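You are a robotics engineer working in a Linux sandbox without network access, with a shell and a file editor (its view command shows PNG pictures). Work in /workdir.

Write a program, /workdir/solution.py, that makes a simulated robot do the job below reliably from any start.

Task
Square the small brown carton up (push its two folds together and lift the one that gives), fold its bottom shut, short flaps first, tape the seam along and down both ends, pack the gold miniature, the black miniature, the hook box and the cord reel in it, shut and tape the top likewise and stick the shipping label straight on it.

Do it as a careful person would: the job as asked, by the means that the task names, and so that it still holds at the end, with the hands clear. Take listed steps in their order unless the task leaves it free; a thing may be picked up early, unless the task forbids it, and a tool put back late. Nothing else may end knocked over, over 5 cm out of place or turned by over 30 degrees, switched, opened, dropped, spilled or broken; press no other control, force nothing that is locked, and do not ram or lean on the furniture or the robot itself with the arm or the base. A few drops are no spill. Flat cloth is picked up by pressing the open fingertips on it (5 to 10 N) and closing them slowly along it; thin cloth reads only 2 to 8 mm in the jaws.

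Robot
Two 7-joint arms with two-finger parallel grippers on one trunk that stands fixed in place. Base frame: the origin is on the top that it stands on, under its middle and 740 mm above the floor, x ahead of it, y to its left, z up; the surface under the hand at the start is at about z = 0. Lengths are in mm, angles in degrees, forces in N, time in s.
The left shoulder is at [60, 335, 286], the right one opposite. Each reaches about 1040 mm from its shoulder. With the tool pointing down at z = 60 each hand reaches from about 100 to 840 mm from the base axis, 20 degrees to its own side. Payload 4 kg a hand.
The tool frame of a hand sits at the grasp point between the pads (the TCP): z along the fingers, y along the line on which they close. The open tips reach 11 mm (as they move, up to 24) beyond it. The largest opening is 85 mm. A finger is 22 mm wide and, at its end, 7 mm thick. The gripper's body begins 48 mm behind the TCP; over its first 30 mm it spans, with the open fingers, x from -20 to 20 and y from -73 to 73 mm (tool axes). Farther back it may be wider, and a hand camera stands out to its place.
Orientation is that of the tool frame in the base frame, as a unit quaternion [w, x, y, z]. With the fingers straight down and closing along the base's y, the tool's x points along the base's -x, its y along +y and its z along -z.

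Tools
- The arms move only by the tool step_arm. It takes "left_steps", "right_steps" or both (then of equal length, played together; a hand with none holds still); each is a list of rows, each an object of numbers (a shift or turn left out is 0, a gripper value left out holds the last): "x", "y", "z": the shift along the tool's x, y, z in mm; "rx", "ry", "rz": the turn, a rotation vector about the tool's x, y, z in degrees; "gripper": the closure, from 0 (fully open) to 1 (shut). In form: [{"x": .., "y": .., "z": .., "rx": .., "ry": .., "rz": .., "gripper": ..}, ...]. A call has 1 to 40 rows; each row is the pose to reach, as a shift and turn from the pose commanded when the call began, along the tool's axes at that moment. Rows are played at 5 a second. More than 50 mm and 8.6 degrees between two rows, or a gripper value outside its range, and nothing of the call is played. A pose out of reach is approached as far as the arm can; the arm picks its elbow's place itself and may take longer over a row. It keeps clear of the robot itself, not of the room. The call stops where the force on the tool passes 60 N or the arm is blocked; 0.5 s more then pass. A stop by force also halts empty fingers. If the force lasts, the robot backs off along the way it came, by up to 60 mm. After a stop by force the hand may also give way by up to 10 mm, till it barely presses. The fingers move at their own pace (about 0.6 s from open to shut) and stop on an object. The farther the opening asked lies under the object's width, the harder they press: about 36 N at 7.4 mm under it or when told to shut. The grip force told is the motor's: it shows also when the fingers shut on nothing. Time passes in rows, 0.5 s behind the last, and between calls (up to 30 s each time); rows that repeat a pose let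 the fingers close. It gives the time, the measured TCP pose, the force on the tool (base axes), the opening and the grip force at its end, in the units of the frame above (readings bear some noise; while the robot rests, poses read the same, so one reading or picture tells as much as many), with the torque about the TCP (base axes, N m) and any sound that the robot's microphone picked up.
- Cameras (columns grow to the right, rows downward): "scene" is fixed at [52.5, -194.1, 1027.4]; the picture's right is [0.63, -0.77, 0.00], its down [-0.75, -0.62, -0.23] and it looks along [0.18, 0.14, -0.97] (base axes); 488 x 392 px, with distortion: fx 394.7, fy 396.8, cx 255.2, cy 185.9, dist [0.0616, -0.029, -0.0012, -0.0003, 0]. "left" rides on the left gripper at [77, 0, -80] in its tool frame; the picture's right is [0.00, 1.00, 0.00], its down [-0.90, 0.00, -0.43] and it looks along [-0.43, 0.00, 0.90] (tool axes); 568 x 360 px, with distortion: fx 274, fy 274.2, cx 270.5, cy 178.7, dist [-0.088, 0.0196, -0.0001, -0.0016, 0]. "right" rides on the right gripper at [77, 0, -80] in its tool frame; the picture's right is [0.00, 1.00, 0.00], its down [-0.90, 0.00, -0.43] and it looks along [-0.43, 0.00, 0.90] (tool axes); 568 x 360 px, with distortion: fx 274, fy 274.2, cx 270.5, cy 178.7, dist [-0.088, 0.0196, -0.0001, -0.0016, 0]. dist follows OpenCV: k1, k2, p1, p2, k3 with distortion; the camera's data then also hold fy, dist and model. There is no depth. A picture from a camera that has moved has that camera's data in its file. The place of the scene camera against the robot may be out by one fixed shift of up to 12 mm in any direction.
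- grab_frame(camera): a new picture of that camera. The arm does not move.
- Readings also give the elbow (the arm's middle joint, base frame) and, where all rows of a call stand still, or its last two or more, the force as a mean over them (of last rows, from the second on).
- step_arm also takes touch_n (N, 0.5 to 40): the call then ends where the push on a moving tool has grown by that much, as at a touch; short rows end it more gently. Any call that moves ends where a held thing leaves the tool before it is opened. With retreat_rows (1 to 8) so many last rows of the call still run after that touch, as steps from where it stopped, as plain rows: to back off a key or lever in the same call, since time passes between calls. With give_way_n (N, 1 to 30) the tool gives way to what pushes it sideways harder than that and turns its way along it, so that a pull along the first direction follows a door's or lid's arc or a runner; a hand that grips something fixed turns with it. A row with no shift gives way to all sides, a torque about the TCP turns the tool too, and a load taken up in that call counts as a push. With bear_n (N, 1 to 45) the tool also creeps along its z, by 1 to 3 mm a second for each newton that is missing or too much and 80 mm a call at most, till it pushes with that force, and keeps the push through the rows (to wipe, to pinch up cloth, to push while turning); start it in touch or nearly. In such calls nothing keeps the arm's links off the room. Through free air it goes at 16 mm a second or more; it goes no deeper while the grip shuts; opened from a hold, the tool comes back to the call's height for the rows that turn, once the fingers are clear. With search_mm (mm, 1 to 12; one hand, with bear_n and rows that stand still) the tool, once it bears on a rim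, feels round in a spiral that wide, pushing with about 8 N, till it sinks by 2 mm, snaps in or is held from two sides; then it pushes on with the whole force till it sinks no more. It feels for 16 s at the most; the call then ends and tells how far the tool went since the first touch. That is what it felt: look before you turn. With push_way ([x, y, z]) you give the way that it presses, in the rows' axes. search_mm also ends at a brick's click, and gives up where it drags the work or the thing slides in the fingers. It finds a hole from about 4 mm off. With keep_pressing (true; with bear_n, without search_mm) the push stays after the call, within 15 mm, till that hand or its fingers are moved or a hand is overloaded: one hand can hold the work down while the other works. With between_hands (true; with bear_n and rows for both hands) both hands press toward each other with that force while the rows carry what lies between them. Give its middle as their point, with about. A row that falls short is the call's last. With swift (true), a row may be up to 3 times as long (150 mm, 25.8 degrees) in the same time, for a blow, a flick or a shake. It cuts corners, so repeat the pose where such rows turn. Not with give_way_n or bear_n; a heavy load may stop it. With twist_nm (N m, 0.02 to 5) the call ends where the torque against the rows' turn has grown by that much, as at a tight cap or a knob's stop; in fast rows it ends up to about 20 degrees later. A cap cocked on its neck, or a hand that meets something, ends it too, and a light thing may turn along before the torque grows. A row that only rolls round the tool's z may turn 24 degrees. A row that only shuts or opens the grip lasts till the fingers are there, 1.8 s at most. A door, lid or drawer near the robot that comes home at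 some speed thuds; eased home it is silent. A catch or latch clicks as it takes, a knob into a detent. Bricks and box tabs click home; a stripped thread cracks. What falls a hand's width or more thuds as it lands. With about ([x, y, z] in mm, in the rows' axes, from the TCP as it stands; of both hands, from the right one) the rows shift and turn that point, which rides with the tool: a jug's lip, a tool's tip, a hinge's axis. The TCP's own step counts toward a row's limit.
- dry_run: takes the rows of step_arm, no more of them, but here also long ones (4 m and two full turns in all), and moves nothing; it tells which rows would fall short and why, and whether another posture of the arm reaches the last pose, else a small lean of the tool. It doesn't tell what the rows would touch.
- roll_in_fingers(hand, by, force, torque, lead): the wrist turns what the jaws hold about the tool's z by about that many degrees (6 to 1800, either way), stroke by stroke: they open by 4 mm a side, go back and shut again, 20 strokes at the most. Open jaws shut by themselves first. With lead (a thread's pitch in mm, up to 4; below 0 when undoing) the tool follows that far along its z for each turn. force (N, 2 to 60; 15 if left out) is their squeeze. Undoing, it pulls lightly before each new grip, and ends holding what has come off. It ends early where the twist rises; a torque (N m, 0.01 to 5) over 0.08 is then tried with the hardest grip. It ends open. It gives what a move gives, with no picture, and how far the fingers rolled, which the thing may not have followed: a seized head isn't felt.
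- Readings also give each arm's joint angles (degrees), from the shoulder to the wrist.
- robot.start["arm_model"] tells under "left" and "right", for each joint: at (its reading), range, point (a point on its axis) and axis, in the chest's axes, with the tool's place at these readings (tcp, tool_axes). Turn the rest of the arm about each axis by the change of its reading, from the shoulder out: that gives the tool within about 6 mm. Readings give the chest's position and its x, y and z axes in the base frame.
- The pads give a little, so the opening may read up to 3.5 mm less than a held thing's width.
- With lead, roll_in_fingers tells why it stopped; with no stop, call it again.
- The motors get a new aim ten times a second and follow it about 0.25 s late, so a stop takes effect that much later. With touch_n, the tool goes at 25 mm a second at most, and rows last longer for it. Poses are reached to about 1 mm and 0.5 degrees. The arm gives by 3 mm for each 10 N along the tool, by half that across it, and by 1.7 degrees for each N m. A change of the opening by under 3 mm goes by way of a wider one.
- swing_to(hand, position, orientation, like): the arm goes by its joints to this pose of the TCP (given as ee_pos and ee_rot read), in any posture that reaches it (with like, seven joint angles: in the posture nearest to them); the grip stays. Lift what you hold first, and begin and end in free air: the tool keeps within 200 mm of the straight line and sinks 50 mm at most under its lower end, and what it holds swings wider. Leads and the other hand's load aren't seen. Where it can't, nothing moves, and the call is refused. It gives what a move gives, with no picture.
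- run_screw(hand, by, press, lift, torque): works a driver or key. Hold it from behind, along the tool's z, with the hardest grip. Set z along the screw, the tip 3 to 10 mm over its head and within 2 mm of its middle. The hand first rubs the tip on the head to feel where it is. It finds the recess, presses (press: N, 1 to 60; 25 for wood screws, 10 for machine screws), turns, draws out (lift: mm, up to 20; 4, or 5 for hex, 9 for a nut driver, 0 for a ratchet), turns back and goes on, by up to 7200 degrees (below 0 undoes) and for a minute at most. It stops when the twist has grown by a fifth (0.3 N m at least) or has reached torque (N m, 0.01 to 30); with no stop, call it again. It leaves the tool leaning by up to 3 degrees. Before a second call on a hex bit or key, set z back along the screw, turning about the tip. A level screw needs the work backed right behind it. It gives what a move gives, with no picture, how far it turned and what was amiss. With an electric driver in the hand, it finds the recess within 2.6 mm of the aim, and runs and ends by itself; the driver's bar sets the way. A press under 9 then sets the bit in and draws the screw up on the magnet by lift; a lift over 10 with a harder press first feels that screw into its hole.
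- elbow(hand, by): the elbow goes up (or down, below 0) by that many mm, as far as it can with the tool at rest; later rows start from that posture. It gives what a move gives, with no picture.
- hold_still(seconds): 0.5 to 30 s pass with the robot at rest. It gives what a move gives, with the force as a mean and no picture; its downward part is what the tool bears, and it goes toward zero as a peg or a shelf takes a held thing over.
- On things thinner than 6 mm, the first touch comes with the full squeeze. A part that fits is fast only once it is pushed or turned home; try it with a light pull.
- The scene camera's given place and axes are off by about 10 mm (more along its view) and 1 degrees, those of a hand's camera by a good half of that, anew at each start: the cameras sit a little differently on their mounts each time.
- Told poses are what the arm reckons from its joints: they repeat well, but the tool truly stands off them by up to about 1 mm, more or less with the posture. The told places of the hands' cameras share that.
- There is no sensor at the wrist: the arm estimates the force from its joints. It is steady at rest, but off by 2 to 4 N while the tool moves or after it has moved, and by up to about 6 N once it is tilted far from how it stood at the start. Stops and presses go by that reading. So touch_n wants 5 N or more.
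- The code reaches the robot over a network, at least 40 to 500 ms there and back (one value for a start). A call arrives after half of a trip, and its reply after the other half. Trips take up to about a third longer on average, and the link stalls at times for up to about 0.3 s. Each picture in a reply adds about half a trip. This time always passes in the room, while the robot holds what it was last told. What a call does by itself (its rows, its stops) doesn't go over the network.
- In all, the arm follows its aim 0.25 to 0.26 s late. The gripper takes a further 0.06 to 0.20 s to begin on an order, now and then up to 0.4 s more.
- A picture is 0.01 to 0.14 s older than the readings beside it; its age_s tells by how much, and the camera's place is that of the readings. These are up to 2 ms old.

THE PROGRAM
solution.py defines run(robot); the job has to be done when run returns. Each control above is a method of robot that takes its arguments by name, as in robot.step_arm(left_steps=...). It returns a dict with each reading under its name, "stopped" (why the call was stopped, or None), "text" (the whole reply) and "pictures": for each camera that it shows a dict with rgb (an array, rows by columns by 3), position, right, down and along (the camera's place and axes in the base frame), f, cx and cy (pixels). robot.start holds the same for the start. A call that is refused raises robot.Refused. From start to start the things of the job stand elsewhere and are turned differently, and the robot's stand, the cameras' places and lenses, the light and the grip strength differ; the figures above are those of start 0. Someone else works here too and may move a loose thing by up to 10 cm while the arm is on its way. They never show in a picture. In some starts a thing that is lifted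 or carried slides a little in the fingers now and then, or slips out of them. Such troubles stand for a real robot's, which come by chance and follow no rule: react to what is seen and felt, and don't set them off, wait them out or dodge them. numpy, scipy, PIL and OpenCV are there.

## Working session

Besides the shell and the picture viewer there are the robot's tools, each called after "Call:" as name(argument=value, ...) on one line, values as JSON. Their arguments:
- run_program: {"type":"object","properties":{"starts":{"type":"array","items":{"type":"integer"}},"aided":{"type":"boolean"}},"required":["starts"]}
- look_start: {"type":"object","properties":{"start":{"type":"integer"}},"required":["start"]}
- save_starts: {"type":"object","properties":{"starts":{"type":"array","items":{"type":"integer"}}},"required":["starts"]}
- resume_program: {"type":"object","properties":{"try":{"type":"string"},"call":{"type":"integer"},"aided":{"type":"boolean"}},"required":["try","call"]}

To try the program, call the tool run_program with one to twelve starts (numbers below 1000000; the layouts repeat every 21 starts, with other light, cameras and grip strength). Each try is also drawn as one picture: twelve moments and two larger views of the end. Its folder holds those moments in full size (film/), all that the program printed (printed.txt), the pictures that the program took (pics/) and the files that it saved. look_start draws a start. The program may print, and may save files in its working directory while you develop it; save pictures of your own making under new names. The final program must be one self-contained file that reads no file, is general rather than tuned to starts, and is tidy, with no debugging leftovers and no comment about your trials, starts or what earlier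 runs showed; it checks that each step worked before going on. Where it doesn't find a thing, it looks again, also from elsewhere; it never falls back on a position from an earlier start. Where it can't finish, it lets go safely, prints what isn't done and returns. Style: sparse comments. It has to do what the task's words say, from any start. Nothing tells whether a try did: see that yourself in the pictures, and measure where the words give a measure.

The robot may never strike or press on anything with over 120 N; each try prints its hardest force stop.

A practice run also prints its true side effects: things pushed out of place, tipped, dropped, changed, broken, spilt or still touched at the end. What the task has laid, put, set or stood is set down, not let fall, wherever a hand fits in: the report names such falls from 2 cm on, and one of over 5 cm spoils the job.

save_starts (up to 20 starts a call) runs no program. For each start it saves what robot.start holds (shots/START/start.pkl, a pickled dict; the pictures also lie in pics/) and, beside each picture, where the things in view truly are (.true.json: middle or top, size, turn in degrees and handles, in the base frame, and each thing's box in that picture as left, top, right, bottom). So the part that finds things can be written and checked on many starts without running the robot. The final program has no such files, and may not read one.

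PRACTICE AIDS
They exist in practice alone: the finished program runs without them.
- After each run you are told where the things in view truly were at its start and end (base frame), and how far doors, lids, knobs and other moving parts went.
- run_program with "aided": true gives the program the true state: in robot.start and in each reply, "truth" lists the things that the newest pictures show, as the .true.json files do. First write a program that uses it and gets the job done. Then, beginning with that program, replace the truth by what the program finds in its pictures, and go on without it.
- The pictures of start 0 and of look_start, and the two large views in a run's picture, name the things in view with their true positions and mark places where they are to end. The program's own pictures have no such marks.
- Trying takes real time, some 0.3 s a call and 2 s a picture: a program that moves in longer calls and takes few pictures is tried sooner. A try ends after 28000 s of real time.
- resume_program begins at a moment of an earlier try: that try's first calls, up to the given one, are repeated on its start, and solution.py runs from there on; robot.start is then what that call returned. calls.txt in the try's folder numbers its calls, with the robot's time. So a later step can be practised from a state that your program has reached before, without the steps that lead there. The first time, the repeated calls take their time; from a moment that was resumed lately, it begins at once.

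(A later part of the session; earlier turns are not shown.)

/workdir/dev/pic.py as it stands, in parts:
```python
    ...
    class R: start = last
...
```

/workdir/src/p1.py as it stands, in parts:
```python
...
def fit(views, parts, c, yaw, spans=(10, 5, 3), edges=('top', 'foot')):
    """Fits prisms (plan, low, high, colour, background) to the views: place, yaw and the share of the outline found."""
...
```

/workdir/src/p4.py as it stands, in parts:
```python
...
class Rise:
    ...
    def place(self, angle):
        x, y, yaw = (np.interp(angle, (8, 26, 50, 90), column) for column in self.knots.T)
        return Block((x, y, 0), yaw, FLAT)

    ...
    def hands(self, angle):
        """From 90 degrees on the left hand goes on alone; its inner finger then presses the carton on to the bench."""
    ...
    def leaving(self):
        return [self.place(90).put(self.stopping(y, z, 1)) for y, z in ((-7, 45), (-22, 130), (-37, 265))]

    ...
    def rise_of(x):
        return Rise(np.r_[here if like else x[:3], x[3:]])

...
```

```bash
cd /workdir && cat src/p4.py && cat /tmp/e7.py && cat /tmp/e4.py
```

```text
# ---------------------------------------------------------------- hand poses for the single steps

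DOWN = frame(-Z, X)
PARK = {'left': (V(300, 470, 300), DOWN), 'right': (V(300, -400, 330), DOWN)}
SURVEY = {'left': [((400, 150, 400), (220, 170, 0), X), ((260, 190, 400), (260, 170, 0), X),
                   ((300, 230, 330), (480, -50, 80), Z), ((330, 200, 430), (330, 120, 0), V(.3, -1, 0)),
                   ((330, 100, 420), (330, 170, 0), V(-.3, -1, 0))],
          'right': [((330, -470, 380), (230, -470, 0), X), ((330, -130, 430), (180, -170, 0), X),
                    ((300, -420, 320), (470, -130, 80), Z), ((280, -300, 430), (300, -230, 0), V(.3, 1, 0)),
                    ((300, -100, 420), (300, -220, 0), V(-.3, 1, 0))]}
LIFT = frame(V(0, -.3, -1), X)
FLOOR = 8
SLOTS = {'gold miniature': (19.5, -45, 90), 'black miniature': (-19.5, -45, 90),
         'hook box': (0, 55, -90), 'cord reel': (0, 55, -90)}


def on_flap(hinge, out, angle, R, radius, gap=0):
    """Shut fingertips on the outside of a flap that is folded in by angle."""
    c, s = np.cos(np.radians(angle)), np.sin(np.radians(angle))
    normal = c * out + s * Z
    return rolling(hinge + radius * (c * Z - s * out) + (2 + gap) * normal, R, normal)


def gun_at(y, z, steep):
    """The tape gun with its roller at y and z over the seam, and its handle ahead and raised by steep."""
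    G = frame(X, V(0, np.cos(np.radians(steep)), -np.sin(np.radians(steep))))
    return V(0, y, z) - G @ ROLLER, G


def pinching(edge, width, slide=(0, 0, 0)):
    """The left hand at the edge of a label that runs along x; its lower pad stays put as the fingers shut.

    slide: the label's shifts and turn in the fingers."""
    Q = rot(Y, 50) @ rot(Z, -slide[2])
    R = frame(Q @ rot(Z, -42) @ X, -Q @ rot(Z, -42) @ Y)
    return edge + Q @ V(11 - slide[0], -slide[1], width / 2) - 24 * R[:, 2], R, width


def laying(lying, z=0.):
    """Where a label's held edge is when that much of its free end lies flat; from the middle of its place."""
    rest = LABEL[0] - lying
    return V(LABEL[0] / 2 - lying - rest * .545, 0, rest * .84 + z)


def rubbing(x, y, z):
    """The right hand's shut fingertips on a label."""
    return touching(V(x, y, z), frame(V(-.3, -.5, -1), X), Z)


def gun_balls(p, R):
    """The tape gun as balls in the frame of a tool that has the pose p, R on it."""
    balls = np.array([(x, -17, 0, 18) for x in range(-140, -20, 24)] + [(*c, 0, 34) for c in circle(27, *HUB[:2])[::3]]
                     + [(x, y, z, 14) for x, y in ((100, -32), (125, -20), (140, -49)) for z in (-16, 16)], float)
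    return np.c_[(balls[:, :3] - p) @ R, balls[:, 3]]


def holding(size, tilt):
    """The hand's pose on a thing, in the thing's frame."""
    width, height = size[1:]
    return (height - 8 if height > 60 else reach(width) + 3 + abs(tilt) / 8 + 4 * lies_flat(size)) * Z, rot(Y, tilt) @ DOWN


def packing_place(name, size, tilt, packed):
    """A steady place in the carton's frame near the thing's usual one, the hand's pose there and how far that tips the thing."""
    walls = [Block((145 * s, 0, 0), 0, (100, 400, 200)) for s in (-1, 1)] + [Block((0, 160 * s, 0), 0, (400, 100, 200)) for s in (-1, 1)]
    usual = SLOTS[name]
    spots = [usual[:2]] + list(product(range(-60, 61, 5), range(-80, 81, 5)))
    places = [(x, y, yaw, lean, roll) for (x, y), yaw, lean, roll
              in product(spots, (90, -90, 0, 180), {tilt, tilt / 2, 0}, (0, -18, 18) if lies_flat(size) else [0])]

    def cost(place):
        x, y, yaw, lean, roll = np.subtract(place, (*usual, tilt, 0))
        return np.linalg.norm([x, y, .02 * yaw, .3 * (yaw % 180), lean * size[2] / 25, 5 * roll])

    for apart, (x, y, yaw, lean, roll) in product((8, 2), sorted(places, key=cost)):
        column = Block((x, y, 0), yaw, (size[0], size[1], 200))
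        if (np.abs(column.corners()[:, :2]) > (89, 104)).any():
            continue
        under = [b for b in packed if b.gap(column) < apart]
        z = max([FLOOR] + [b.c[2] + b.size[2] for b in under])
        steady = not under or any(b.c[2] + b.size[2] == z and b.part(0, 0, b.size * (.4, .4, 1)).distance(V(x, y, z)) < 1 for b in under)
        if steady and z + size[2] < 96:
            spot = Block((x, y, z), yaw, size)
            pose = spot.put((holding(size, tilt)[0] + .5 * abs(roll) * Z, rot(X, roll) @ holding(size, lean)[1]))
            if min(block_gap(placed(hand_balls(min(size[1] + 8, 85)), *pose), b) for b in walls + packed) > 1:
                return spot, pose, abs(tilt - lean) + abs(roll)
    raise Trouble(f'there is no room for the {name}')


def ways_to_lie(name, heights):
    """Sizes that the thing may lie with, and heights at which it may: on the bench, on the board or its edge, or those given."""
    a, b, c = ITEMS[name][1]
    sizes = [(a, b, c), (a, c, b)] + [(max(b, c), min(b, c), a)] * (a != b)
    return [(size, z) for size in sizes for z in [*np.linspace(0, BOARD[2], 2 + lies_flat(size)), *heights]]


def open_places(item, blocks):
    """Places to which the thing can be dragged past the blocks, the roomiest and nearest first."""
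    places = []
    for far, turn in product((50, 90, 140, 200), range(0, 360, 15)):
        goal = Block(item.at(*rot(Z, turn) @ X * far), item.yaw, item.size)
        gaps = np.array([[between(item, goal, k).gap(b) for b in blocks] for k in np.linspace(0, 1, far // 20 + 1)])
        room = min(gap for gap, b in zip(gaps[-1], blocks) if b.size[2] > 30)
        if (gaps >= np.minimum(gaps[0], 5) - 4).all() and 60 < goal.c[0] < 540 and abs(goal.c[1]) < 340:
            tipping = item.size[2] / item.size[1] * abs(np.sin(np.radians(turn)))
            places.append((min(room, 65) - far / 12 - 6 * tipping, goal))
    return [goal for _, goal in sorted(places, key=lambda p: -p[0])]


class Rise:
    """How the flat carton slides while it is squared up, and how the hands stand to it meanwhile.

    In the sliding frame the left fold stays at y = 205 and the right fold comes toward it."""
    ANGLES = (0, 8, 14, 20, 26, 33, 41, 50, 62, 76, 90)
    SWEEP = np.r_[0, 10:27:2, 30:51:4, 56:91:7, 110, 129]
    USUAL = V(20, 38, -.68, .02, -.78, .55, -.9, .55, 18)
    LEAST, MOST = V(-30, 0, -1, 0, -1, .25, -1.3, .4, 0), V(40, 42, 0, .4, 0, 1, 0, 1.2, 25)

    def __init__(self, x):
        self.x, self.knots, self.fold, self.z = x, x[:12].reshape(4, 3), 203, 3
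        self.left_x, self.right_x = x[12:14]
        self.leans = [frame(V(a, b, -1), -Y) for a, b in x[14:20].reshape(3, 2)]
        self.pitch = x[20]

    def place(self, angle):
        x, y, yaw = (np.interp(angle, (8, 26, 50, 90), column) for column in self.knots.T)
        return Block((x, y, 0), yaw, FLAT)

    def tube(self):
        return self.place(90).part(0, self.fold - 97, (TUBE[2], TUBE[0], TUBE[1]))

    def lifting(self, y, z):
        """The half-open left hand with the pad of its outer finger at y and the tip at z."""
        return V(self.left_x, y, z) - LIFT @ V(0, 22.5 * np.sign(LIFT[1, 1]), 21), LIFT, 45

    def stopping(self, y, z=6, k=0):
        R = slerp(*self.leans[:2], k)
        return V(self.right_x, y, z) - R @ V(-11, 0, 24), R, 0

    def beside(self):
        return self.place(0).put(self.lifting(215, 3)), self.place(0).put(self.stopping(-213))

    def hands(self, angle):
        """From 90 degrees on the left hand goes on alone; its inner finger then presses the carton on to the bench."""
        squeeze = np.interp(angle, [4, 10, 18, 33, 50, 70, 90], [9.2, 6.3, 4.2, 2.9, 1.7, 1, 0])
        k, at = np.interp(angle, [30, 90], [0, 1]), self.place(angle)
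        t, pushed = np.radians(angle), np.radians(min(angle, 90))
        return (at.put(self.lifting(self.fold - squeeze + 220 * (np.cos(t) - np.cos(pushed)),
                                    self.z + 220 * np.sin(t) - np.interp(angle, [20, 70, 90], [0, 3, 11]))),
                at.put(self.stopping(squeeze - 205 + 220 * (1 - np.cos(pushed)), 6 + 8 * k, k)))

    def drag(self):
        """How far the fold is drawn along itself while it hangs on the left fingertip by friction alone."""
        return abs((self.hands(26)[0][0] - self.hands(8)[0][0]) @ self.place(17).R[:, 0])

    def leaving(self):
        return [self.place(90).put(self.stopping(y, z, 1)) for y, z in ((-7, 45), (-22, 130), (-37, 265))]

    def clamping(self, z, angle, half):
        """Both hands on the tube's side walls as it turns upright: the left turns it, the right is a pivot."""
        Q, tube = rot(Y, angle), self.tube()
        P = z * Z + Q @ V(-28, 0, 52)
        return (tube.put(rolling(P + half * Y, Q @ rot(Z, self.pitch * angle / 90) @ frame(-Y, X), Y, 85)),
                tube.put(touching(P - half * Y, self.leans[2], -Y)))

    def outside(self, P, angle):
        """How far points are outside the carton."""
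        at, t = self.place(angle), np.radians(angle)
        x, y, z = ((P - at.c) @ at.R).T
        y = y - 205 + 220 * np.cos(np.radians(min(angle, 90)))
        slant, over = y * np.sin(t) - z * np.cos(t), 220 * np.cos(t)
        return np.max([np.abs(x) - 146, z - 220 * np.sin(t) - 10, slant, -slant - 190 * np.sin(t) - 6,
                       y - max(over, 0), min(over, 0) - 190 - y], 0)


def edge_points(block):
    C = block.corners()
    return np.vstack([np.linspace(C[i], C[j], int(np.linalg.norm(C[i] - C[j]) / 14) + 2)
                      for i, j in combinations(range(8), 2) if i ^ j in (1, 2, 4)])


def plan_rise(flat, things, like=None):
    """The Rise that keeps carton and hands clearest of everything, and its least clearance.

    It may begin somewhere else, unless it is to be like an earlier one."""
    blocks = [b for name, thing in things.items() for b in thing if name != 'carton'] + [BRACKET]
    column = np.vstack([np.c_[circle(48, 60, -330), np.full(24, z)] for z in range(40, 240, 25)])
    points = np.vstack([edge_points(b) for b in blocks[:-1]] + [column])
    points = points[(points[:, 0] < 600) & (points[:, 2] < 240) & (np.abs(points[:, 1] + 100) < 380)]
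    bracket = edge_points(BRACKET)
    fixed = np.vstack([*COLUMNS.values(), MAST[2:12]])
    balls = {width: hand_balls(width)[6:] for width in (0, 45, 85)}
    here = V(*flat.c[:2], flat.yaw)

    def rise_of(x):
        return Rise(np.r_[here if like else x[:3], x[3:]])

    def clearances(x):
        rise = rise_of(x)
        at, standing = rise.place(0), rise.tube().part(0, 0, (TUBE[1], TUBE[0], TUBE[2]))
        pairs = [rise.hands(a) for a in Rise.ANGLES] + [rise.beside()]
        pairs += [(pairs[0][0], pose) for pose in rise.leaving()]
        pairs += [rise.clamping(*a) for a in ((113, 0, 120), (232, 0, 93), (260, 90, 93), (146, 90, 115))]
        gaps = [rise.outside(points, a).min() + 3 for a in Rise.SWEEP] + [standing.distance(points).min()]
        # A flap that brushes the bracket gives way.
        gaps += [rise.outside(bracket, a).min() + 8 for a in Rise.ANGLES]
        gaps += [between(flat, at, k).distance(points).min() + 12 for k in (.4, .7)]
        for hand, poses in zip(HANDS, zip(*pairs)):
            B = np.array([placed(balls[width], p, R) for p, R, width in poses])
            gaps += list((np.min([b.distance(B[..., :3]) for b in blocks], 0) - B[..., 3]).min(1))
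            gaps += list((np.linalg.norm(B[:, :, None, :3] - fixed[:, :3], axis=3) - B[..., 3:] - fixed[:, 3]).min((1, 2)) - 20)
            gaps += list(np.linalg.norm(B[:, -1, :3] - JOINTS[1] * V(1, SIDE[hand], 1), axis=1) - 240)
        return np.array(gaps + [(rise.outside(b[6:, :3], a) - b[6:, 3]).min() + 6 for b, a in zip(B, Rise.ANGLES)])

    def misfit(x):
        knots = np.vstack([here, rise_of(x).knots]) * (1, 1, 4)
        return np.r_[np.maximum(16 - clearances(x), 0) ** 1.5 / 2, .02 * np.diff(knots, axis=0).ravel(), .02 * (knots[-1] - (190, -135, -100)),
                     2 * (x[12:] - Rise.USUAL) / (Rise.MOST - Rise.LEAST)]

    guesses = [np.r_[first, (first + 3 * V(*end)) / 4, end, end - V(19, 33, 0), Rise.USUAL]
               for first, end in product((here, V(185, -135, -25)), ((205, -120, -30), (235, -60, -20), (230, -80, -42)))]
    fits = []
    for x in [like.x] if like else guesses:
        fits.append(least_squares(misfit, x, bounds=(np.r_[[-np.inf] * 12, Rise.LEAST], np.r_[[np.inf] * 12, Rise.MOST]), max_nfev=30, ftol=.004,
                                  x_scale=np.r_[[40, 40, 10] * 4, (Rise.MOST - Rise.LEAST) / 3], diff_step=1e-3))
        if clearances(fits[-1].x).min() > 12:
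            break
    x = min(fits, key=lambda fit: fit.cost + 2 * max(rise_of(fit.x).drag() - 110, 0)).x
    return rise_of(x), clearances(x).min()
exec(open('/workdir/dev/pic.py').read())
from multiprocessing import Pool
_ls=least_squares
def one(run):
    out=[]
    def ls(*a,**k):
        f=_ls(*a,**k); r=Rise(f.x); out.append(f'   {f.cost:.0f} {r.knots.ravel().round().astype(int)} {r.drag():.0f}'); return f
    globals()['least_squares']=ls
    job=job_of(run,'1'); r,room=plan_rise(job.flat,job.rig.things); print(run,r.knots[0],room,*out,sep='\n',flush=True)
Pool(2).map(one,['073_start129','071_start108','071_start109','070_start108'],1)
src=open('/workdir/dev/pic.py').read()
import sys
if sys.argv[1]=='old': src=src.replace("open(f'/workdir/src/{p}.py')","open(f'/tmp/src_v5/{p}.py')")
exec(src)
from multiprocessing import Pool
def one(run):
    job=job_of(run,'1'); t=time.time()
    r,room=plan_rise(job.flat,job.rig.things)
    al=lambda a,b:[round((r.hands(b)[k][0]-r.hands(a)[k][0])@r.place((a+b)/2).R[:,0]) for k in (0,1)]
    print(run[-8:],int(run.split('start')[1])%21,r.knots.ravel().round().astype(int),round(r.place(8).off(r.place(26))),al(8,26),al(26,50),round(room,1),round(time.time()-t),flush=True)
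runs={}
for f in sorted(glob.glob('/workdir/runs/0[67]*/state_1_*.pkl')):
    run=f.split('/')[-2]; runs[int(run.split('start')[1])%21]=run
Pool(2).map(one,[runs[k] for k in sorted(runs) if len(sys.argv)<3 or str(k) in sys.argv[2:]],1)
```

```bash
cd /workdir && python3 - <<'E'
s=open('src/p4.py').read()
old='''    x = min(fits, key=lambda fit: fit.cost + 2 * max(rise_of(fit.x).drag() - 110, 0)).x
'''
new='''    x = min(fits, key=lambda fit: fit.cost + rise_of(fit.x).risk()).x
'''
assert old in s
s=s.replace(old,new)
old=s[s.index('    def drag(self):'):s.index('    def leaving(self):')]
new='''    def risk(self):
        """The fold hangs on the left fingertip by friction alone: it should not be drawn far along itself, nor lie close to the robot."""
        drag = abs((self.hands(26)[0][0] - self.hands(8)[0][0]) @ self.place(17).R[:, 0])
        return 2 * max(drag - 110, 0) + 20 * max(135 - self.knots[0, 0], 0)

'''
s=s.replace(old,new)
open('src/p4.py','w').write(s)
E
sed -i 's/r.drag()/r.risk()/' /tmp/e7.py; OMP_NUM_THREADS=1 python3 /tmp/e7.py
```

```text
071_start108
[ 154.4 -185.8  -17.5]
5.5
   542 [ 107 -199   -6  184 -147  -23  201 -105  -31  183 -169  -27] 571
   794 [ 133 -222  -35  178 -164  -22  195 -114  -32  187 -161  -18] 31
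   761 [ 112 -199   -5  183 -148  -24  214 -118  -37  182 -168  -27] 481
   1775 [ 178 -156  -21  183 -146  -22  204  -95  -29  208 -166  -29] 0
   319 [ 154 -186  -18  184 -147  -23  203 -100  -29  189 -160  -18] 0
   2144 [ 180 -148  -22  181 -147  -22  221 -118  -39  193 -167  -33] 0
073_start129
[ 156.  -185.1  -18.7]
5.5
   275 [ 108 -190   -1  186 -142  -23  203 -101  -30  187 -159  -19] 591
   992 [ 109 -216  -27  174 -172  -22  205  -92  -28  210 -158  -15] 511
   3207 [ 105 -203   -4  197 -144  -29  209 -110  -34  219 -160  -36] 686
   373 [ 156 -185  -19  184 -144  -23  204  -96  -29  191 -157  -17] 0
   2438 [ 143 -199  -10  187 -133  -24  214  -65  -14  213 -167  -21] 0
   7872 [ 179 -162  -24  210 -144  -35  225 -110  -39  219 -159  -36] 0
071_start109
[ 167.4 -151.1   -8.1]
9.337455422290105
   182 [ 166 -147  -10  201 -112  -22  197 -123  -24  185 -152  -20] 0
   141 [ 167 -151   -8  206 -102  -25  233  -48  -27  209 -153  -15] 0
   141 [ 163 -156   -5  199 -115  -23  236  -56  -31  187 -152  -19] 0
   801 [ 206 -132  -26  203 -105  -28  200 -109  -30  185 -152  -20] 0
   133 [ 148 -152   -6  235  -51  -29  228  -40  -17  217 -154  -14] 31
   754 [ 205 -132  -26  199 -111  -27  208 -101  -32  185 -153  -20] 0
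070_start108
[ 179.6 -147.6  -22.5]
3.0
   277 [ 110 -201   -6  185 -146  -23  201 -103  -30  191 -161  -18] 512
   1120 [ 131 -233  -36  174 -174  -22  204  -91  -26  209 -160  -15] 74
   5495 [  99 -203   -5  216 -142  -35  223 -113  -38  212 -163  -31] 859
   574 [ 180 -148  -22  181 -151  -24  199 -109  -32  178 -163  -22] 0
   824 [ 176 -159  -22  182 -150  -23  207  -89  -24  236 -168  -23] 0
   7540 [ 183 -162  -25  206 -150  -35  223 -112  -39  215 -162  -33] 0
```

```bash
cd /workdir && cat src/p5.py
```

```text
# ---------------------------------------------------------------- the job

class Job:
    def __init__(self, robot):
        self.rig = Rig(robot)
        self.flat = self.box = self.gun = self.hub = self.label = None
        self.on_gun, self.items, self.packed = ON_GUN, {}, {}

    def steps(self):
        return [('look round', self.survey), ('square the carton up', self.square_up), ('set it ready', self.bring),
                ('shut and tape the bottom', lambda: self.seal(WALLS + FLAP)), ('turn it over', self.turn_over),
                ('pack it', self.pack), ('shut and tape the top', lambda: self.seal(WALLS)),
                ('stick the label on', self.stick_label)]

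    def park(self, hand):
        if np.linalg.norm(self.rig.pose(hand)[0] - PARK[hand][0]) > 10:
            self.rig.travel(hand, PARK[hand])

    def draw_back(self, hands=HANDS):
        rig = self.rig
        for hand in hands:
            p, R = rig.aim[hand]
            back = p - 50 * R[:, 2]
            if p[2] < 335:
                rig.go(hand, [(back, R), (ground(back, max(back[2], 335)), R)], v=20)

    def set_down(self, hands):
        rig = self.rig
        drop = min(rig.aim[h][0][2] for h in hands)
        rig.move(**{h: shifted(rig.aim[h], -drop * Z) for h in hands}, v=5, touch_n=8)

    def move_carton(self, way, **options):
        try:
            self.rig.both(way, **options)
        except Trouble:
            self.set_down(HANDS)
            raise

    def give_up(self):
        rig = self.rig
        for hand in HANDS:
            with suppress(Trouble):
                if len(rig.load[hand]):
                    self.set_down([hand])
            rig.load[hand] = NOTHING
            with suppress(Trouble):
                rig.grip(hand, min(rig.width(hand) + 20, 85))
                self.draw_back([hand])

    # ---- finding things

    def seek(self, what, finder, hand, near, radius, views=()):
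        """Calls finder(views, near, radius), with more views from elsewhere until it finds the thing."""
        views = list(views)
        found = finder(views, near, radius) if views else None
        for x, y, z in ((90, 0, 400), (150, -110, 370), (150, 110, 370), (-20, -90, 430), (-20, 90, 430), (230, 0, 340)):
            if found:
                return found
            eyes = [V(near[0] + x + more, near[1] + y, z) for more in (0, 70, 140)]
            if view := self.rig.look_from(hand, eyes, ground(near)):
                views.append(view)
                found = finder(views, near, radius + 100) if len(views) > 1 else None
        if not found:
            raise Trouble(f"the {what} wasn't found")
        return found

    def note(self, name, thing):
        """Keeps where a thing is, and the room that it takes."""
        blocks = [thing]
        if name == 'label':
            self.label = thing
            self.rig.things['feeder'] = [thing.part(30, 0, (110, 116, LABEL_Z), -LABEL_Z)]
        elif name == 'tape gun':
            self.gun = thing
            blocks = [Block(thing.at(*HUB[:2]), yaw, (106, 44, 58)) for yaw in range(0, 180, 45)]
            blocks += [thing.part(112, -25, (84, 76, 56)), thing.part(-85, -17, (138, 24, 46))]
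        elif name in ITEMS:
            self.items[name] = thing
        self.rig.things[name] = blocks

    def survey(self):
        rig = self.rig
        rig.things = {'unknown': [Block((350, -100, 0), 0, (800, 1100, 105)), Block((620, -150, 0), 0, (260, 700, 265))]}
        views = {h: [rig.view(h, rig.last['pictures'][h])] for h in HANDS}
        rig.move(*[rig.aim[h] + (85,) for h in HANDS])
        for hand in HANDS:
            self.park(other(hand))
            for eye, target, up in SURVEY[hand]:
                if view := rig.look_from(hand, [V(*eye), V(*eye) + 50 * Z], V(*target), [up]):
                    views[hand].append(view)
        left, right = views['left'], views['right']
        points = calibrate(left + right, list(rig.mounts.values()))
        for hand in HANDS:
            rig.table[hand] = table_colour(views[hand])
            for view in views[hand]:
                view.sort_colours(rig.table[hand])
        self.flat = self.seek('carton', find_flat, 'right', V(150, -180), 190, left + right)
        self.note('carton', self.flat)
        self.note('label', self.seek('label', find_label, 'right', V(330, -330), 170, right))
        self.note('tape gun', self.seek('tape gun', find_gun, 'right', V(160, -500), 170, right))
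        for name in ('cord reel', 'gold miniature', 'hook box', 'black miniature'):
            self.note(name, self.seek(name, self.item_finder(name), 'left', V(260, 200), 270, left))
        middle = np.mean([item.c for item in self.items.values()], axis=0)
        self.note('board', self.seek('board', find_board, 'left', middle, 90, left))
        if leaflet := find_leaflet(points):
            rig.things['leaflet'] = leaflet
            del rig.things['unknown']
        else:
            rig.things['leaflet'] = rig.things.pop('unknown')[1:]

    def work_place(self):
        feeder = self.rig.things['feeder'][0].corners()
        x, y = np.clip(self.label.corners()[:, 0].min() - 30, 228, 243), np.clip(feeder[:, 1].max() + 138, -100, -45)
        return Block((x, y, 0), 0, self.box.size)

    def item_finder(self, name, lies=None):
        others = [item for key, item in self.items.items() if key != name]
        lies = lies or [(ITEMS[name][1], BOARD[2])]
        return lambda views, near, radius: best(sightings(views, name, near, radius, others, lies))[1]

    def view_box(self, hand):
        eyes = [self.box.at(x, SIDE[hand] * y, z) for x, y, z in ((165, 260, 380), (150, 250, 440), (130, 300, 400), (60, 280, 420))]
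        return self.rig.look_from(hand, eyes, self.box.at(z=70))

    def view_top(self):
        top = self.box.size[2]
        eyes = [self.box.at(x, y, top + z) for x, y, z in ((0, -230, 270), (0, -260, 250), (40, -290, 290), (70, -290, 230))]
        return self.rig.look_from('right', eyes, self.box.at(z=top - 40))

    def locate(self, shut, hands=HANDS):
        """Finds the standing carton again and returns the views of it."""
        views = [self.view_box(hand) for hand in hands] + [shut and self.view_top()]
        views = list(filter(None, views))
        self.box = self.seek('carton', lambda views, near, radius: find_box(views, self.box, shut, radius),
                             hands[-1], self.box.c, 20, views)
        self.note('carton', self.box)
        return views

    def set_height(self, height):
        self.box = self.box.part(0, 0, TUBE[:2] + (height,))
        self.note('carton', self.box)

    # ---- squaring and standing up

    def measure_flat(self):
        flat = self.flat
        views = [self.rig.look_from(h, [flat.c + V(x, SIDE[h] * y, z) for x, y, z in ((130, 170, 400), (190, 190, 380), (190, 140, 440))],
                                    flat.at(20, 60 * SIDE[h])) for h in HANDS]
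        self.flat = self.seek('carton', find_flat, 'right', flat.c, 120, filter(None, views))
        self.note('carton', self.flat)

    def hover_over_flat(self, *poses):
        """Whether the carton is still in its place once the hands are over it."""
        rig = self.rig
        poses = [shifted(pose, -135 * pose[1][:, 2]) for pose in poses]
        for hand, pose in zip(HANDS, poses):
            rig.travel(hand, pose)
        rig.move(*poses, hold=1)
        seen = find_flat([rig.look(hand) for hand in HANDS], self.flat.c, 24, .1)
        return seen is not None and seen.off(self.flat) < 16

    def slide(self, goal):
        """Pushes the flat carton over the bench with the left hand's open fingertips on its top."""
        rig, flat = self.rig, self.flat

        def on_top(at, z):
            return at.put(touching(V(35, 20, z), DOWN, Z, 85))

        self.park('right')
        if self.hover_over_flat(on_top(flat, 0)):
            rig.move(on_top(flat, 25), v=25)
            rig.move(on_top(flat, 6), v=4, hold=2)
            # The fingertips can turn it only while it slides, so they also rub it to and fro.
            rubs = np.ceil(max(8 * abs(goal.yaw - flat.yaw) - np.linalg.norm(goal.c - flat.c), 0) / 32)
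            ks = np.linspace(0, 1, int(max(goal.off(flat) / 8 + 2, 8 * rubs)) + 1)
            way = [between(flat, goal, k * (1.05 + 3 / goal.off(flat))) for k in ks]
            way = [Block(at.c - 16 * np.sin(np.pi * rubs * k) ** 2 * X, at.yaw, FLAT) for at, k in zip(way, ks)]
            rig.move([on_top(at, 6) for at in way[1:]] + [on_top(way[-2], 14), on_top(goal, 110)])
            self.flat = goal
        self.measure_flat()

    def make_room(self):
        """Returns how to square the carton up, having pushed it to where that can begin."""
        rise, room = plan_rise(self.flat, self.rig.things)
        for _ in range(3):
            if rise.place(0).off(self.flat) < 25:
                now, left = plan_rise(self.flat, self.rig.things, rise)
                if left > min(room - 2, 9):
                    return now
            self.slide(rise.place(0))
        return plan_rise(self.flat, self.rig.things, rise)[0]

    def lift_fold(self, rise):
        """Pushes the two folds together and lifts the left one a little. Returns whether it came."""
        rig, place = self.rig, rise.place(0)
        left, right = rise.beside()
        rig.move(shifted(left, 20 * Z), shifted(right, 20 * Z), v=25)
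        felt = rig.move(shifted(left, 8 * Z), right, v=4, touch_n=10)
        if felt:
            rig.move(shifted(left, -10 * Z), v=2, touch_n=6)
            rise.z = 4 + rig.pose('left')[0][2] - left[0][2]
            felt = rise.z < 7.5
        if felt:
            rig.move(rise.lifting(215, rise.z), rise.stopping(-205), within=place, v=4)
            felt = not rig.move(rise.lifting(185, rise.z), within=place, v=2, touch_n=8)
        if felt:
            rise.fold = (rig.pose('left')[0] - place.put(rise.lifting(0, rise.z))[0]) @ place.R[:, 1]
            with suppress(Trouble):
                rig.move(*rise.hands(0), v=3, hold=2)
                rig.both([rise.hands(a) for a in range(2, 9, 2)], hold=2)
                if self.squeeze(place) > 6:
                    return True
        apart = [shifted(rig.aim[h], 10 * SIDE[h] * place.R[:, 1]) for h in HANDS]
        rig.move(*[[pose, shifted(pose, 20 * Z), shifted(pose, -135 * pose[1][:, 2])] for pose in apart], v=20)
        return False

    def square(self):
        rig = self.rig
        for _ in range(4):
            rise = self.make_room()
            if self.hover_over_flat(*rise.beside()) and self.lift_fold(rise):
                break
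            self.measure_flat()
        else:
            raise Trouble("the carton's fold didn't rise")
        for angles in (np.r_[9:17], np.r_[17:27], np.r_[28:38:1.5], np.r_[38:51:1.5]):
            rig.both([rise.hands(a) for a in angles], v=12, hold=2)
            self.check_squeeze(rise.place(angles[-1]), 1.5)
        rig.both([rise.hands(a) for a in range(52, 91, 2)], v=12, hold=2)
        rig.move(right=rise.leaving())
        # Bent well past square, the creases no longer pull the standing carton flat.
        rig.move([rise.hands(a)[0] for a in range(93, 130, 3)], hold=2)
        rig.move([rise.hands(a)[0] for a in range(126, 89, -3)], hold=2)
        return rise

    def squeeze(self, at):
        """How far what is between the hands pushes them apart."""
        return (self.rig.give('left') - self.rig.give('right')) @ at.R[:, 1]

    def check_squeeze(self, at, least=2):
        if self.squeeze(at) < least:
            raise Slipped("the carton isn't between the hands")

    def stand(self, rise):
        """Stands the tube on its top flaps."""
        rig, tube, half = self.rig, rise.tube(), 97
        across = tube.R[:, 1]
        rig.move(right=rise.clamping(113, 0, half + 25)[1])
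        rig.move(right=rise.clamping(113, 0, half + 2)[1], v=8)
        # The lying tube would fall flat, so the left hand turns on the fingertip that holds it.
        (p, R), (goal, turned, _), tilt = rig.aim['left'], rise.clamping(113, 0, half)[0], rot(tube.R[:, 0], -5)
        pad = V(0, 22.5 * np.sign(LIFT[1, 1]), 21)
        way = [(p + (R - Q) @ pad, Q) for Q in (slerp(R, tilt @ turned, k) for k in np.linspace(0, 1, 11)[1:])]
        rig.move(way + [(goal + 13 * across + 15 * Z, tilt @ turned), (goal, turned, 85)], v=15, hold=2)
        rig.move(*rise.clamping(113, 0, half - 4), v=3, hold=2)
        self.check_squeeze(tube)
        turn = [(119 + 146 * np.sin(np.radians(a)) + 113 * np.cos(np.radians(a)), a) for a in range(0, 91, 6)]
        self.move_carton([rise.clamping(z, a, half - 4) for z, a in turn + [(156, 90)]], v=20, hold=1)
        self.check_squeeze(tube)
        rig.move(*rise.clamping(143, 90, half - 4), v=3, hold=2)
        left, right = rise.clamping(146, 90, half + 20)
        rig.move(left, right, v=5)
        rig.move(shifted(left, 30 * across + 190 * Z), shifted(right, 190 * Z - 10 * across))
        self.box = Block(tube.c, tube.yaw + 90, TUBE)
        self.note('carton', self.box)

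    def square_up(self):
        for _ in range(3):
            try:
                return self.stand(self.square())
            except Slipped as slip:
                print(slip)
                self.draw_back()
                self.measure_flat()
        raise Trouble("the carton kept falling flat")

    def carry(self, goal):
        """Takes the open carton by its long flaps and sets it down at goal. Returns whether it caught them."""
        rig, box = self.rig, self.box

        def on_flaps(at, z, width):
            return [at.put((V(95 * s, 0, box.size[2] - 11 + z), frame(-Z, -s * Y), width)) for s in (1, -1)]

        for hand, pose in zip(HANDS, on_flaps(box, 65, 68)):
            rig.travel(hand, pose)
        rig.move(*on_flaps(box, 65, 68), hold=1)
        caught = rig.move(*on_flaps(box, 0, 68), v=10, touch_n=12)
        if caught:
            rig.move(*on_flaps(box, 0, 0), hold=3)
            caught = min(rig.width(h) for h in HANDS) >= 1
        if caught:
            way = [on_flaps(between(box, goal, k), 15, 0) for k in np.linspace(0, 1, 15)]
            self.move_carton(way + [on_flaps(goal, 0, 0)], v=10, hold=2)
            self.box = goal
        rig.move(*[rig.aim[h] + (42,) for h in HANDS], hold=2)
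        rig.move(*on_flaps(self.box, 65, 42), v=25)
        self.note('carton', self.box)
        return caught

    def bring(self):
        """Brings the open carton to the work place."""
        for _ in range(3):
            goal = self.work_place()
            caught = self.carry(goal)
            self.locate(False)
            if caught and self.box.off(goal) < 22:
                return
        raise Trouble("the carton couldn't be carried by its flaps")

    # ---- shutting and taping

    def fold_short_flaps(self, top):
        """Ends with the left hand's open fingers holding both down."""
        rig, box = self.rig, self.box

        def flap(s, angle, gap=0):
< truncated lines 319-536 >
...ut(touching(z * Z + Q @ (12.5 * Z) + (half + gap) * Y, frame(V(-.64, -.74, -1), Y), Y)),
                    box.put(rolling(z * Z + Q @ (19.5 * Z) - (half + gap) * Y, rot(X, -pitch) @ Q @ frame(Y, -Z), -Y, 85)))

        hover = [shifted(pose, 110 * Z) for pose in hands(middle, 0, 35, 25)]
        for hand, pose in zip(HANDS, hover):
            rig.travel(hand, pose)
        rig.move(*hover, hold=2)
        rig.move(*hands(middle, 0, 35, 25), v=25)
        rig.move(*hands(middle, 0, 35, 2), v=8)
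        rig.move(*hands(middle, 0, 35, -4), v=3, hold=2)
        self.check_squeeze(box)
        way = [hands(middle + (175 - middle) * k, 0, 35 * (1 - k), -4) for k in np.linspace(0, 1, 9)[1:]]
        way += [hands(175, angle, 0, -4) for angle in range(6, 181, 6)]
        way += [hands(175 + (middle - 167) * k, 180, 33 * k, -4) for k in np.linspace(0, 1, 9)[1:]]
        self.move_carton(way, hold=1)
        self.check_squeeze(box)
        rig.move(*hands(middle - 1, 180, 33, -4), v=3, hold=2)
        left, right = hands(middle, 180, 33, 15)
        rig.move(left, right, v=4)
        rig.move(shifted(left, 170 * Z), shifted(right, box.R @ V(0, -40, 45)), v=25)
        self.bring()

    def obstacles(self, *but):
        return [b for name, thing in self.rig.things.items() for b in thing if name not in but]

    def room(self, hand, q, width, name):
        """The clearance of an arm that is at the thing, with the other one parked."""
        A, near = arm_balls(hand, q, 85), arm_balls(hand, q, width)
        rest = np.vstack([arm_balls(other(hand), posture(other(hand), *PARK[other(hand)])[0], 85), COLUMNS[other(hand)]])
        return min([block_gap(near, b) for b in self.obstacles(name, 'board') + ROOM]
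                   + [ball_gap(A, rest) - 40, ball_gap(A, MAST) - 20, ball_gap(A[:-14], np.vstack([A[-7:], COLUMNS[hand]])) - 25])

    def grasp(self, name, item, failed=()):
        """The best way to pick the thing up: joint angles, hand, the thing turned to suit it, the hand's tilt and the elbow's swivel."""
        rig = self.rig
        length, width, height = item.size
        ways = [Block(item.c, item.yaw + turn, item.size) for turn in range(0, 360, 30 if length == width else 180)]
        ways += [Block(item.c, item.yaw + turn, (width, length, height)) for turn in (90, 270) if width < length < 72]
        options = []
        for hand, way, tilt, swivel in product(HANDS, ways, (0, -20, 20), (0, -20, 20)):
            p, R = way.put(holding(way.size, tilt))
            (q, margin), (_, above) = (posture(hand, p - back * R[:, 2], R, swivel) for back in (0, 120))
            if min(margin, above) > 5 and (room := self.room(hand, q, min(way.size[1] + 22, 85), name)) > 0:
                effort = (.2 * abs(q[6] - rig.joints(hand)[6]) + abs(swivel) - 20 * SIDE[hand] + abs(tilt) * (2 + height / 40)
                          + 2 * (way.size[1] - width) + 150 * sum(np.abs(q - old).max() < 15 for old in failed))
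                options.append((8 * min(room, 15) + 4 * min(margin, above, 15) - effort, (q, hand, way, tilt, swivel)))
        return best(options)[1]

    def drag_clear(self, name):
        """Draws the thing into the open with shut fingertips on its top; one that stands on end topples."""
        rig, item = self.rig, self.items[name]
        blocks = self.obstacles(name, *['board'] * int(item.c[2] > 3)) + FEET

        def on_top(at, R, z):
            return touching(at.at(z=at.size[2] + z), R, Z)

        for goal in open_places(item, blocks)[:20]:
            if item.size[2] < 90 and not self.grasp(name, goal):
                continue
            options = []
            for hand, a, b, up in product(HANDS, (0, -.4, .4), (0, -.4, .4), (X, Y, -X, -Y)):
                R = frame(V(a, b, -1), up)
                arms = [posture(hand, *on_top(between(item, goal, k), R, z)[:2]) for k, z in ((0, 130), (0, -10), (.5, -10), (1, -10))]
                if min(margin for _, margin in arms) > 5 and np.abs(arms[1][0] - arms[3][0]).max() < 90:
                    room = min(self.room(hand, q, 0, name) for q, _ in arms)
                    options += [(min(room, 20) - 8 * np.hypot(a, b), (hand, R))] * int(room > 2)
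            if options:
                break
        else:
            raise Trouble(f'neither hand can get at the {name}')
        hand, R = best(options)[1]
        self.park(other(hand))
        rig.travel(hand, on_top(item, R, 130))
        rig.go(hand, on_top(item, R, 130), hold=2)
        rig.go(hand, on_top(item, R, 25), v=25)
        rig.go(hand, on_top(item, R, -16), v=4, touch_n=6)
        z = rig.pose(hand)[0][2] - on_top(item, R, 0)[0][2] - 2.5
        rig.go(hand, [on_top(item, R, z), on_top(goal, R, z), on_top(goal, R, 25)], v=8, touch_n=25)
        rig.go(hand, shifted(rig.aim[hand], 130 * Z))
        self.note(name, goal)

    def pick(self, name, failed):
        """Lifts the thing; returns the hand, the thing as that holds it and the hand's tilt."""
        rig = self.rig
        grasp = self.items[name].size[2] < 90 and self.grasp(name, self.items[name], failed)
        if not grasp:
            self.drag_clear(name)
            raise Slipped(f'the {name} had to be drawn into the open')
        q, hand, item, tilt, swivel = grasp
        width, known = item.size[1], self.items[name]

        def above(back):
            p, R = item.put(holding(item.size, tilt))
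            return p - back * R[:, 2], R

        self.park(other(hand))
        rig.travel(hand, above(120), swivel)
        failed.append(q)
        seen = self.item_finder(name, [(known.size, known.c[2])])([rig.look_past_fingers(hand)], known.c, 12)
        if not seen and len(failed) > 1:  # it has only just been found here from other sides
            seen = known
        if not seen or (np.abs((seen.c - known.c) @ known.R)[:2] > (16, 9)).any():
            raise Slipped(f"the {name} isn't where it was")
        trust = 1 if lies_flat(item.size) else .5
        turn = wrap(seen.yaw - known.yaw, 180) * (item.size[0] != width)
        item = Block(known.c + trust * (seen.c - known.c), item.yaw + trust * turn, item.size)
        try:
            rig.go(hand, above(40) + (min(width + 22, 85),), v=25, hold=1)
            rig.go(hand, above(0), v=5, touch_n=10)
            caught = rig.pose(hand)[0][2] < above(10)[0][2] and abs(rig.grip(hand, width - 9) - width + 1) <= 4
        except Trouble:
            caught = False
        if not caught:
            rig.grip(hand, min(width + 22, 85))
            rig.go(hand, above(120))
            raise Slipped(f"the {name} wasn't caught")
        failed.pop()
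        del rig.things[name]
        p, R = above(0)
        rig.load[hand] = np.array([(*(item.at(x, 0, width / 2) - p) @ R, width * .6) for x in np.linspace(-.5, .5, 5) * abs(item.size[0] - width)])
        rig.go(hand, [(p + 15 * Z, R), above(120)], v=30)
        return hand, item, tilt

    def pack_one(self, name, failed):
        rig = self.rig
        hand, item, tilt = self.pick(name, failed)
        width = item.size[1]
        spot, pose, tipped = packing_place(name, item.size, tilt, list(self.packed.values()))
        p, R = self.box.put(pose)
        rig.travel(hand, (p + (WALLS + FLAP + 40 - spot.c[2]) * Z, R))
        rig.go(hand, (p + (22 + tipped) * Z, R), v=25)
        rig.go(hand, (p - 1.5 * Z, R), v=3, touch_n=8)
        if rig.width(hand) < width - 5:
            raise Slipped(f'the {name} slipped out of the {hand} hand')
        rig.load[hand] = NOTHING
        rig.grip(hand, min(width + 8, 85))
        inward = (self.box.c - p) @ R[:, 1] / 2 * R[:, 1]
        rig.go(hand, [(p + 45 * Z, R), (ground(p + inward, 260), R)], v=25)
        self.packed[name] = spot
        del self.items[name]

    def find_again(self, name, near):
        """Looks for a thing that has been moved or has fallen: round near, in the carton, then all over the bench."""
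        rig, box, sighted = self.rig, self.box, []
        rig.things.pop(name, None)
        packed = [Block(box.at(*b.c), box.yaw + b.yaw, b.size) for b in self.packed.values()]
        others = self.obstacles('board', 'carton') + packed + FEET + [FAR_EDGE]
        lies = ways_to_lie(name, [b.c[2] + b.size[2] for b in packed if b.size[2] < 60])
        for hand, middle in (('left', near), ('left', box.c), ('left', (460, 240)), ('left', (170, 240)), ('right', (370, -130)), ('right', (170, -380))):
            self.park(other(hand))
            views = [rig.look_from(hand, [ground(middle) + (x + more, y, 420) for more in (0, 60, 120)], ground(middle))
                     for x, y in ((70, 0), (-20, 85), (-20, -85))]
            if len(views := list(filter(None, views))) > 1:
                sighted += sightings(views, name, middle, 240, others, lies)
            if best(sighted)[0] > 1.1:
                break
        score, item = best(sighted)
        if score < .75:
            raise Trouble(f"the {name} wasn't found")
        if box.distance(item.at(z=20)) < 0:
            self.packed[name] = Block((item.c - box.c) @ box.R, item.yaw - box.yaw, item.size)
            del self.items[name]
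        else:
            self.note(name, item)

    def pack(self):
        rig = self.rig
        for name in ITEMS:
            failed = []
            for _ in range(8):
                if name in self.packed:
                    break
                try:
                    self.pack_one(name, failed)
                except Slipped as slip:
                    print(slip)
                    near = self.items[name].c
                    for hand in HANDS:
                        if len(rig.load[hand]):
                            near, rig.load[hand] = rig.pose(hand)[0], NOTHING
                            rig.go(hand, (ground(rig.aim[hand][0], 290), rig.aim[hand][1]))
                        rig.grip(hand, 85)
                    self.find_again(name, near)
            if name not in self.packed:
                raise Trouble(f"the {name} couldn't be packed")
        self.locate(False)

    # ---- the label

    def peel_label(self):
        """Lifts the label's loose end on one finger, pinches it and draws the label off the feeder.

        Returns how the label lies in the fingers, or None if the hand met something."""
        rig, label = self.rig, self.label
        rig.travel('right', (V(380, -560, 330), DOWN))
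        right_arm = np.vstack([rig.balls('right'), COLUMNS['right']])

        def room(turn):
            pose = label.put(pinching(V(-12 - LABEL[0] / 2, 0, -2), 30, (0, 0, turn)))
            arm = arm_balls('left', posture('left', *pose[:2])[0], 30)
            return min(ball_gap(arm, right_arm) - 37, block_gap(arm, self.box), 3) - .1 * abs(turn)

        lie = V(0, 0, max(range(-9, 19, 3), key=room))

        def edge(x, z, width, y=0):
            return pinching(V(x - LABEL[0] / 2, y, z), width, lie)

        rig.travel('left', label.put(edge(0, 120, 30, 70)))
        rig.move([edge(0, 100, 30, 70), edge(-14, 40, 30, 15)], within=label, v=25)
        if not rig.move([edge(-14, 25, 30, 10), edge(-12, -2, 30)], within=label, v=5, hold=1, touch_n=12):
            rig.move([edge(-14, 40, 30, 15), edge(0, 120, 30, 70)], within=label, v=25)
            return None
        rig.move([edge(0, 0, 30), edge(3, 8, 30), edge(10, 20, 30)], within=label, v=3, hold=1)
        rig.move([edge(10, 20, width) for width in (24, 18, 12, 6, 0)], within=label, hold=3)
        rig.move([edge(x, z, 0) for x, z in ((14, 30), (25, 55), (35, 85), (40, 115), (40, 170))], within=label, v=5, hold=2)
        return lie

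    def fetch_label(self, goal):
        """Brings the label over its place and returns how it lies in the fingers."""
        rig = self.rig
        for _ in range(4):
            self.note('label', self.seek('label', find_label, 'right', self.label.c, 20))
            lie = self.peel_label()
            if lie is not None:
                rig.move(pinching(laying(0, 50), 0, lie), within=goal, v=15, w=4, hold=3)
                for eye in ((250, 30, 230), (240, 90, 270), (200, 130, 310)):
                    view = rig.look_from('right', [goal.at(*eye)], goal.at(25, 0, 100))
                    slide = view and label_in_hand(view, Block(goal.at(*laying(0, 50)), goal.yaw, LABEL))
                    if slide is not None:
                        return lie + slide[:3] + 5 * X
                view = rig.look_from('right', [self.label.c + V(x, -120, 300) for x in (0, 60)], self.label.c)
                if view and not find_label([view], self.label.c, 120):
                    return lie
            self.park('left')
        raise Trouble("the label didn't come off the feeder")

    def lay_label(self, goal, slide):
        """Sets the label's free end down and rolls it on; the right hand holds it while the left comes unstuck."""
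        rig = self.rig
        rig.move(pinching(laying(0, 8), 0, slide), within=goal, v=10, w=3, hold=3)
        rig.move([pinching(laying(lying), 0, slide) for lying in (0, 45, 78)], within=goal, v=4, hold=2)
        rig.travel('right', goal.put(rubbing(20, 0, 90)))
        rig.move(right=[rubbing(20, 0, 40), rubbing(20, 0, 10)], within=goal, v=15)
        rig.move(right=rubbing(20, 0, -4), within=goal, v=3, hold=2)
        loose = pinching(laying(78), 20, slide)
        rig.move(loose, within=goal, hold=3)
        rig.move([shifted(loose, by) for by in (V(-25, 0, -2), V(-70, 0, 5))], within=goal, v=4, hold=1)
        rig.move(shifted(loose, V(-110, 0, 110)), rubbing(45, 0, 30), within=goal)

    def rub_label(self, goal):
        """Strokes the label down toward the left hand, which backs the carton."""
        rig, box = self.rig, self.box

        def backing(gap, z):
            return touching(V(-30, TUBE[1] / 2 + gap, z), frame(V(-.42, -.45, -1), Y), Y, 85)

        rig.travel('left', box.put(backing(25, 190)))
        rig.move([backing(25, 190), backing(20, 70)], within=box, v=25)
        rig.move(backing(1, 70), within=box, v=5)
        for y in (0, -19, 19, -36, 36):
            rig.move(right=[rubbing(48, y, 8), rubbing(48, y, -4), rubbing(-54, y, -4), rubbing(-54, y, 8)], within=goal, v=12)
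        rig.move([box.put(backing(20, 70)), box.put(backing(30, 200))], goal.put(rubbing(20, 0, 130)), v=25)

    def stick_label(self):
        goal = Block(self.box.at(-47, 0, WALLS), self.box.yaw - 90, LABEL)
        self.lay_label(goal, self.fetch_label(goal))
        self.rub_label(goal)
        self.park('left')
        label = find_label(self.locate(True, ['right']), goal.c, 30, WALLS + 1)
        if not label or abs(wrap(label.yaw - self.box.yaw, 90)) > 4:
            raise Trouble("the label wasn't seen lying straight on the carton")


def run(robot):
    job = Job(robot)
    steps = job.steps()
    for k, (_, step) in enumerate(steps):
        try:
            step()
        except Exception as trouble:
            print(f"Stopped: {trouble}. Not done: {', '.join(name for name, _ in steps[k:])}.")
            job.give_up()
            return
```

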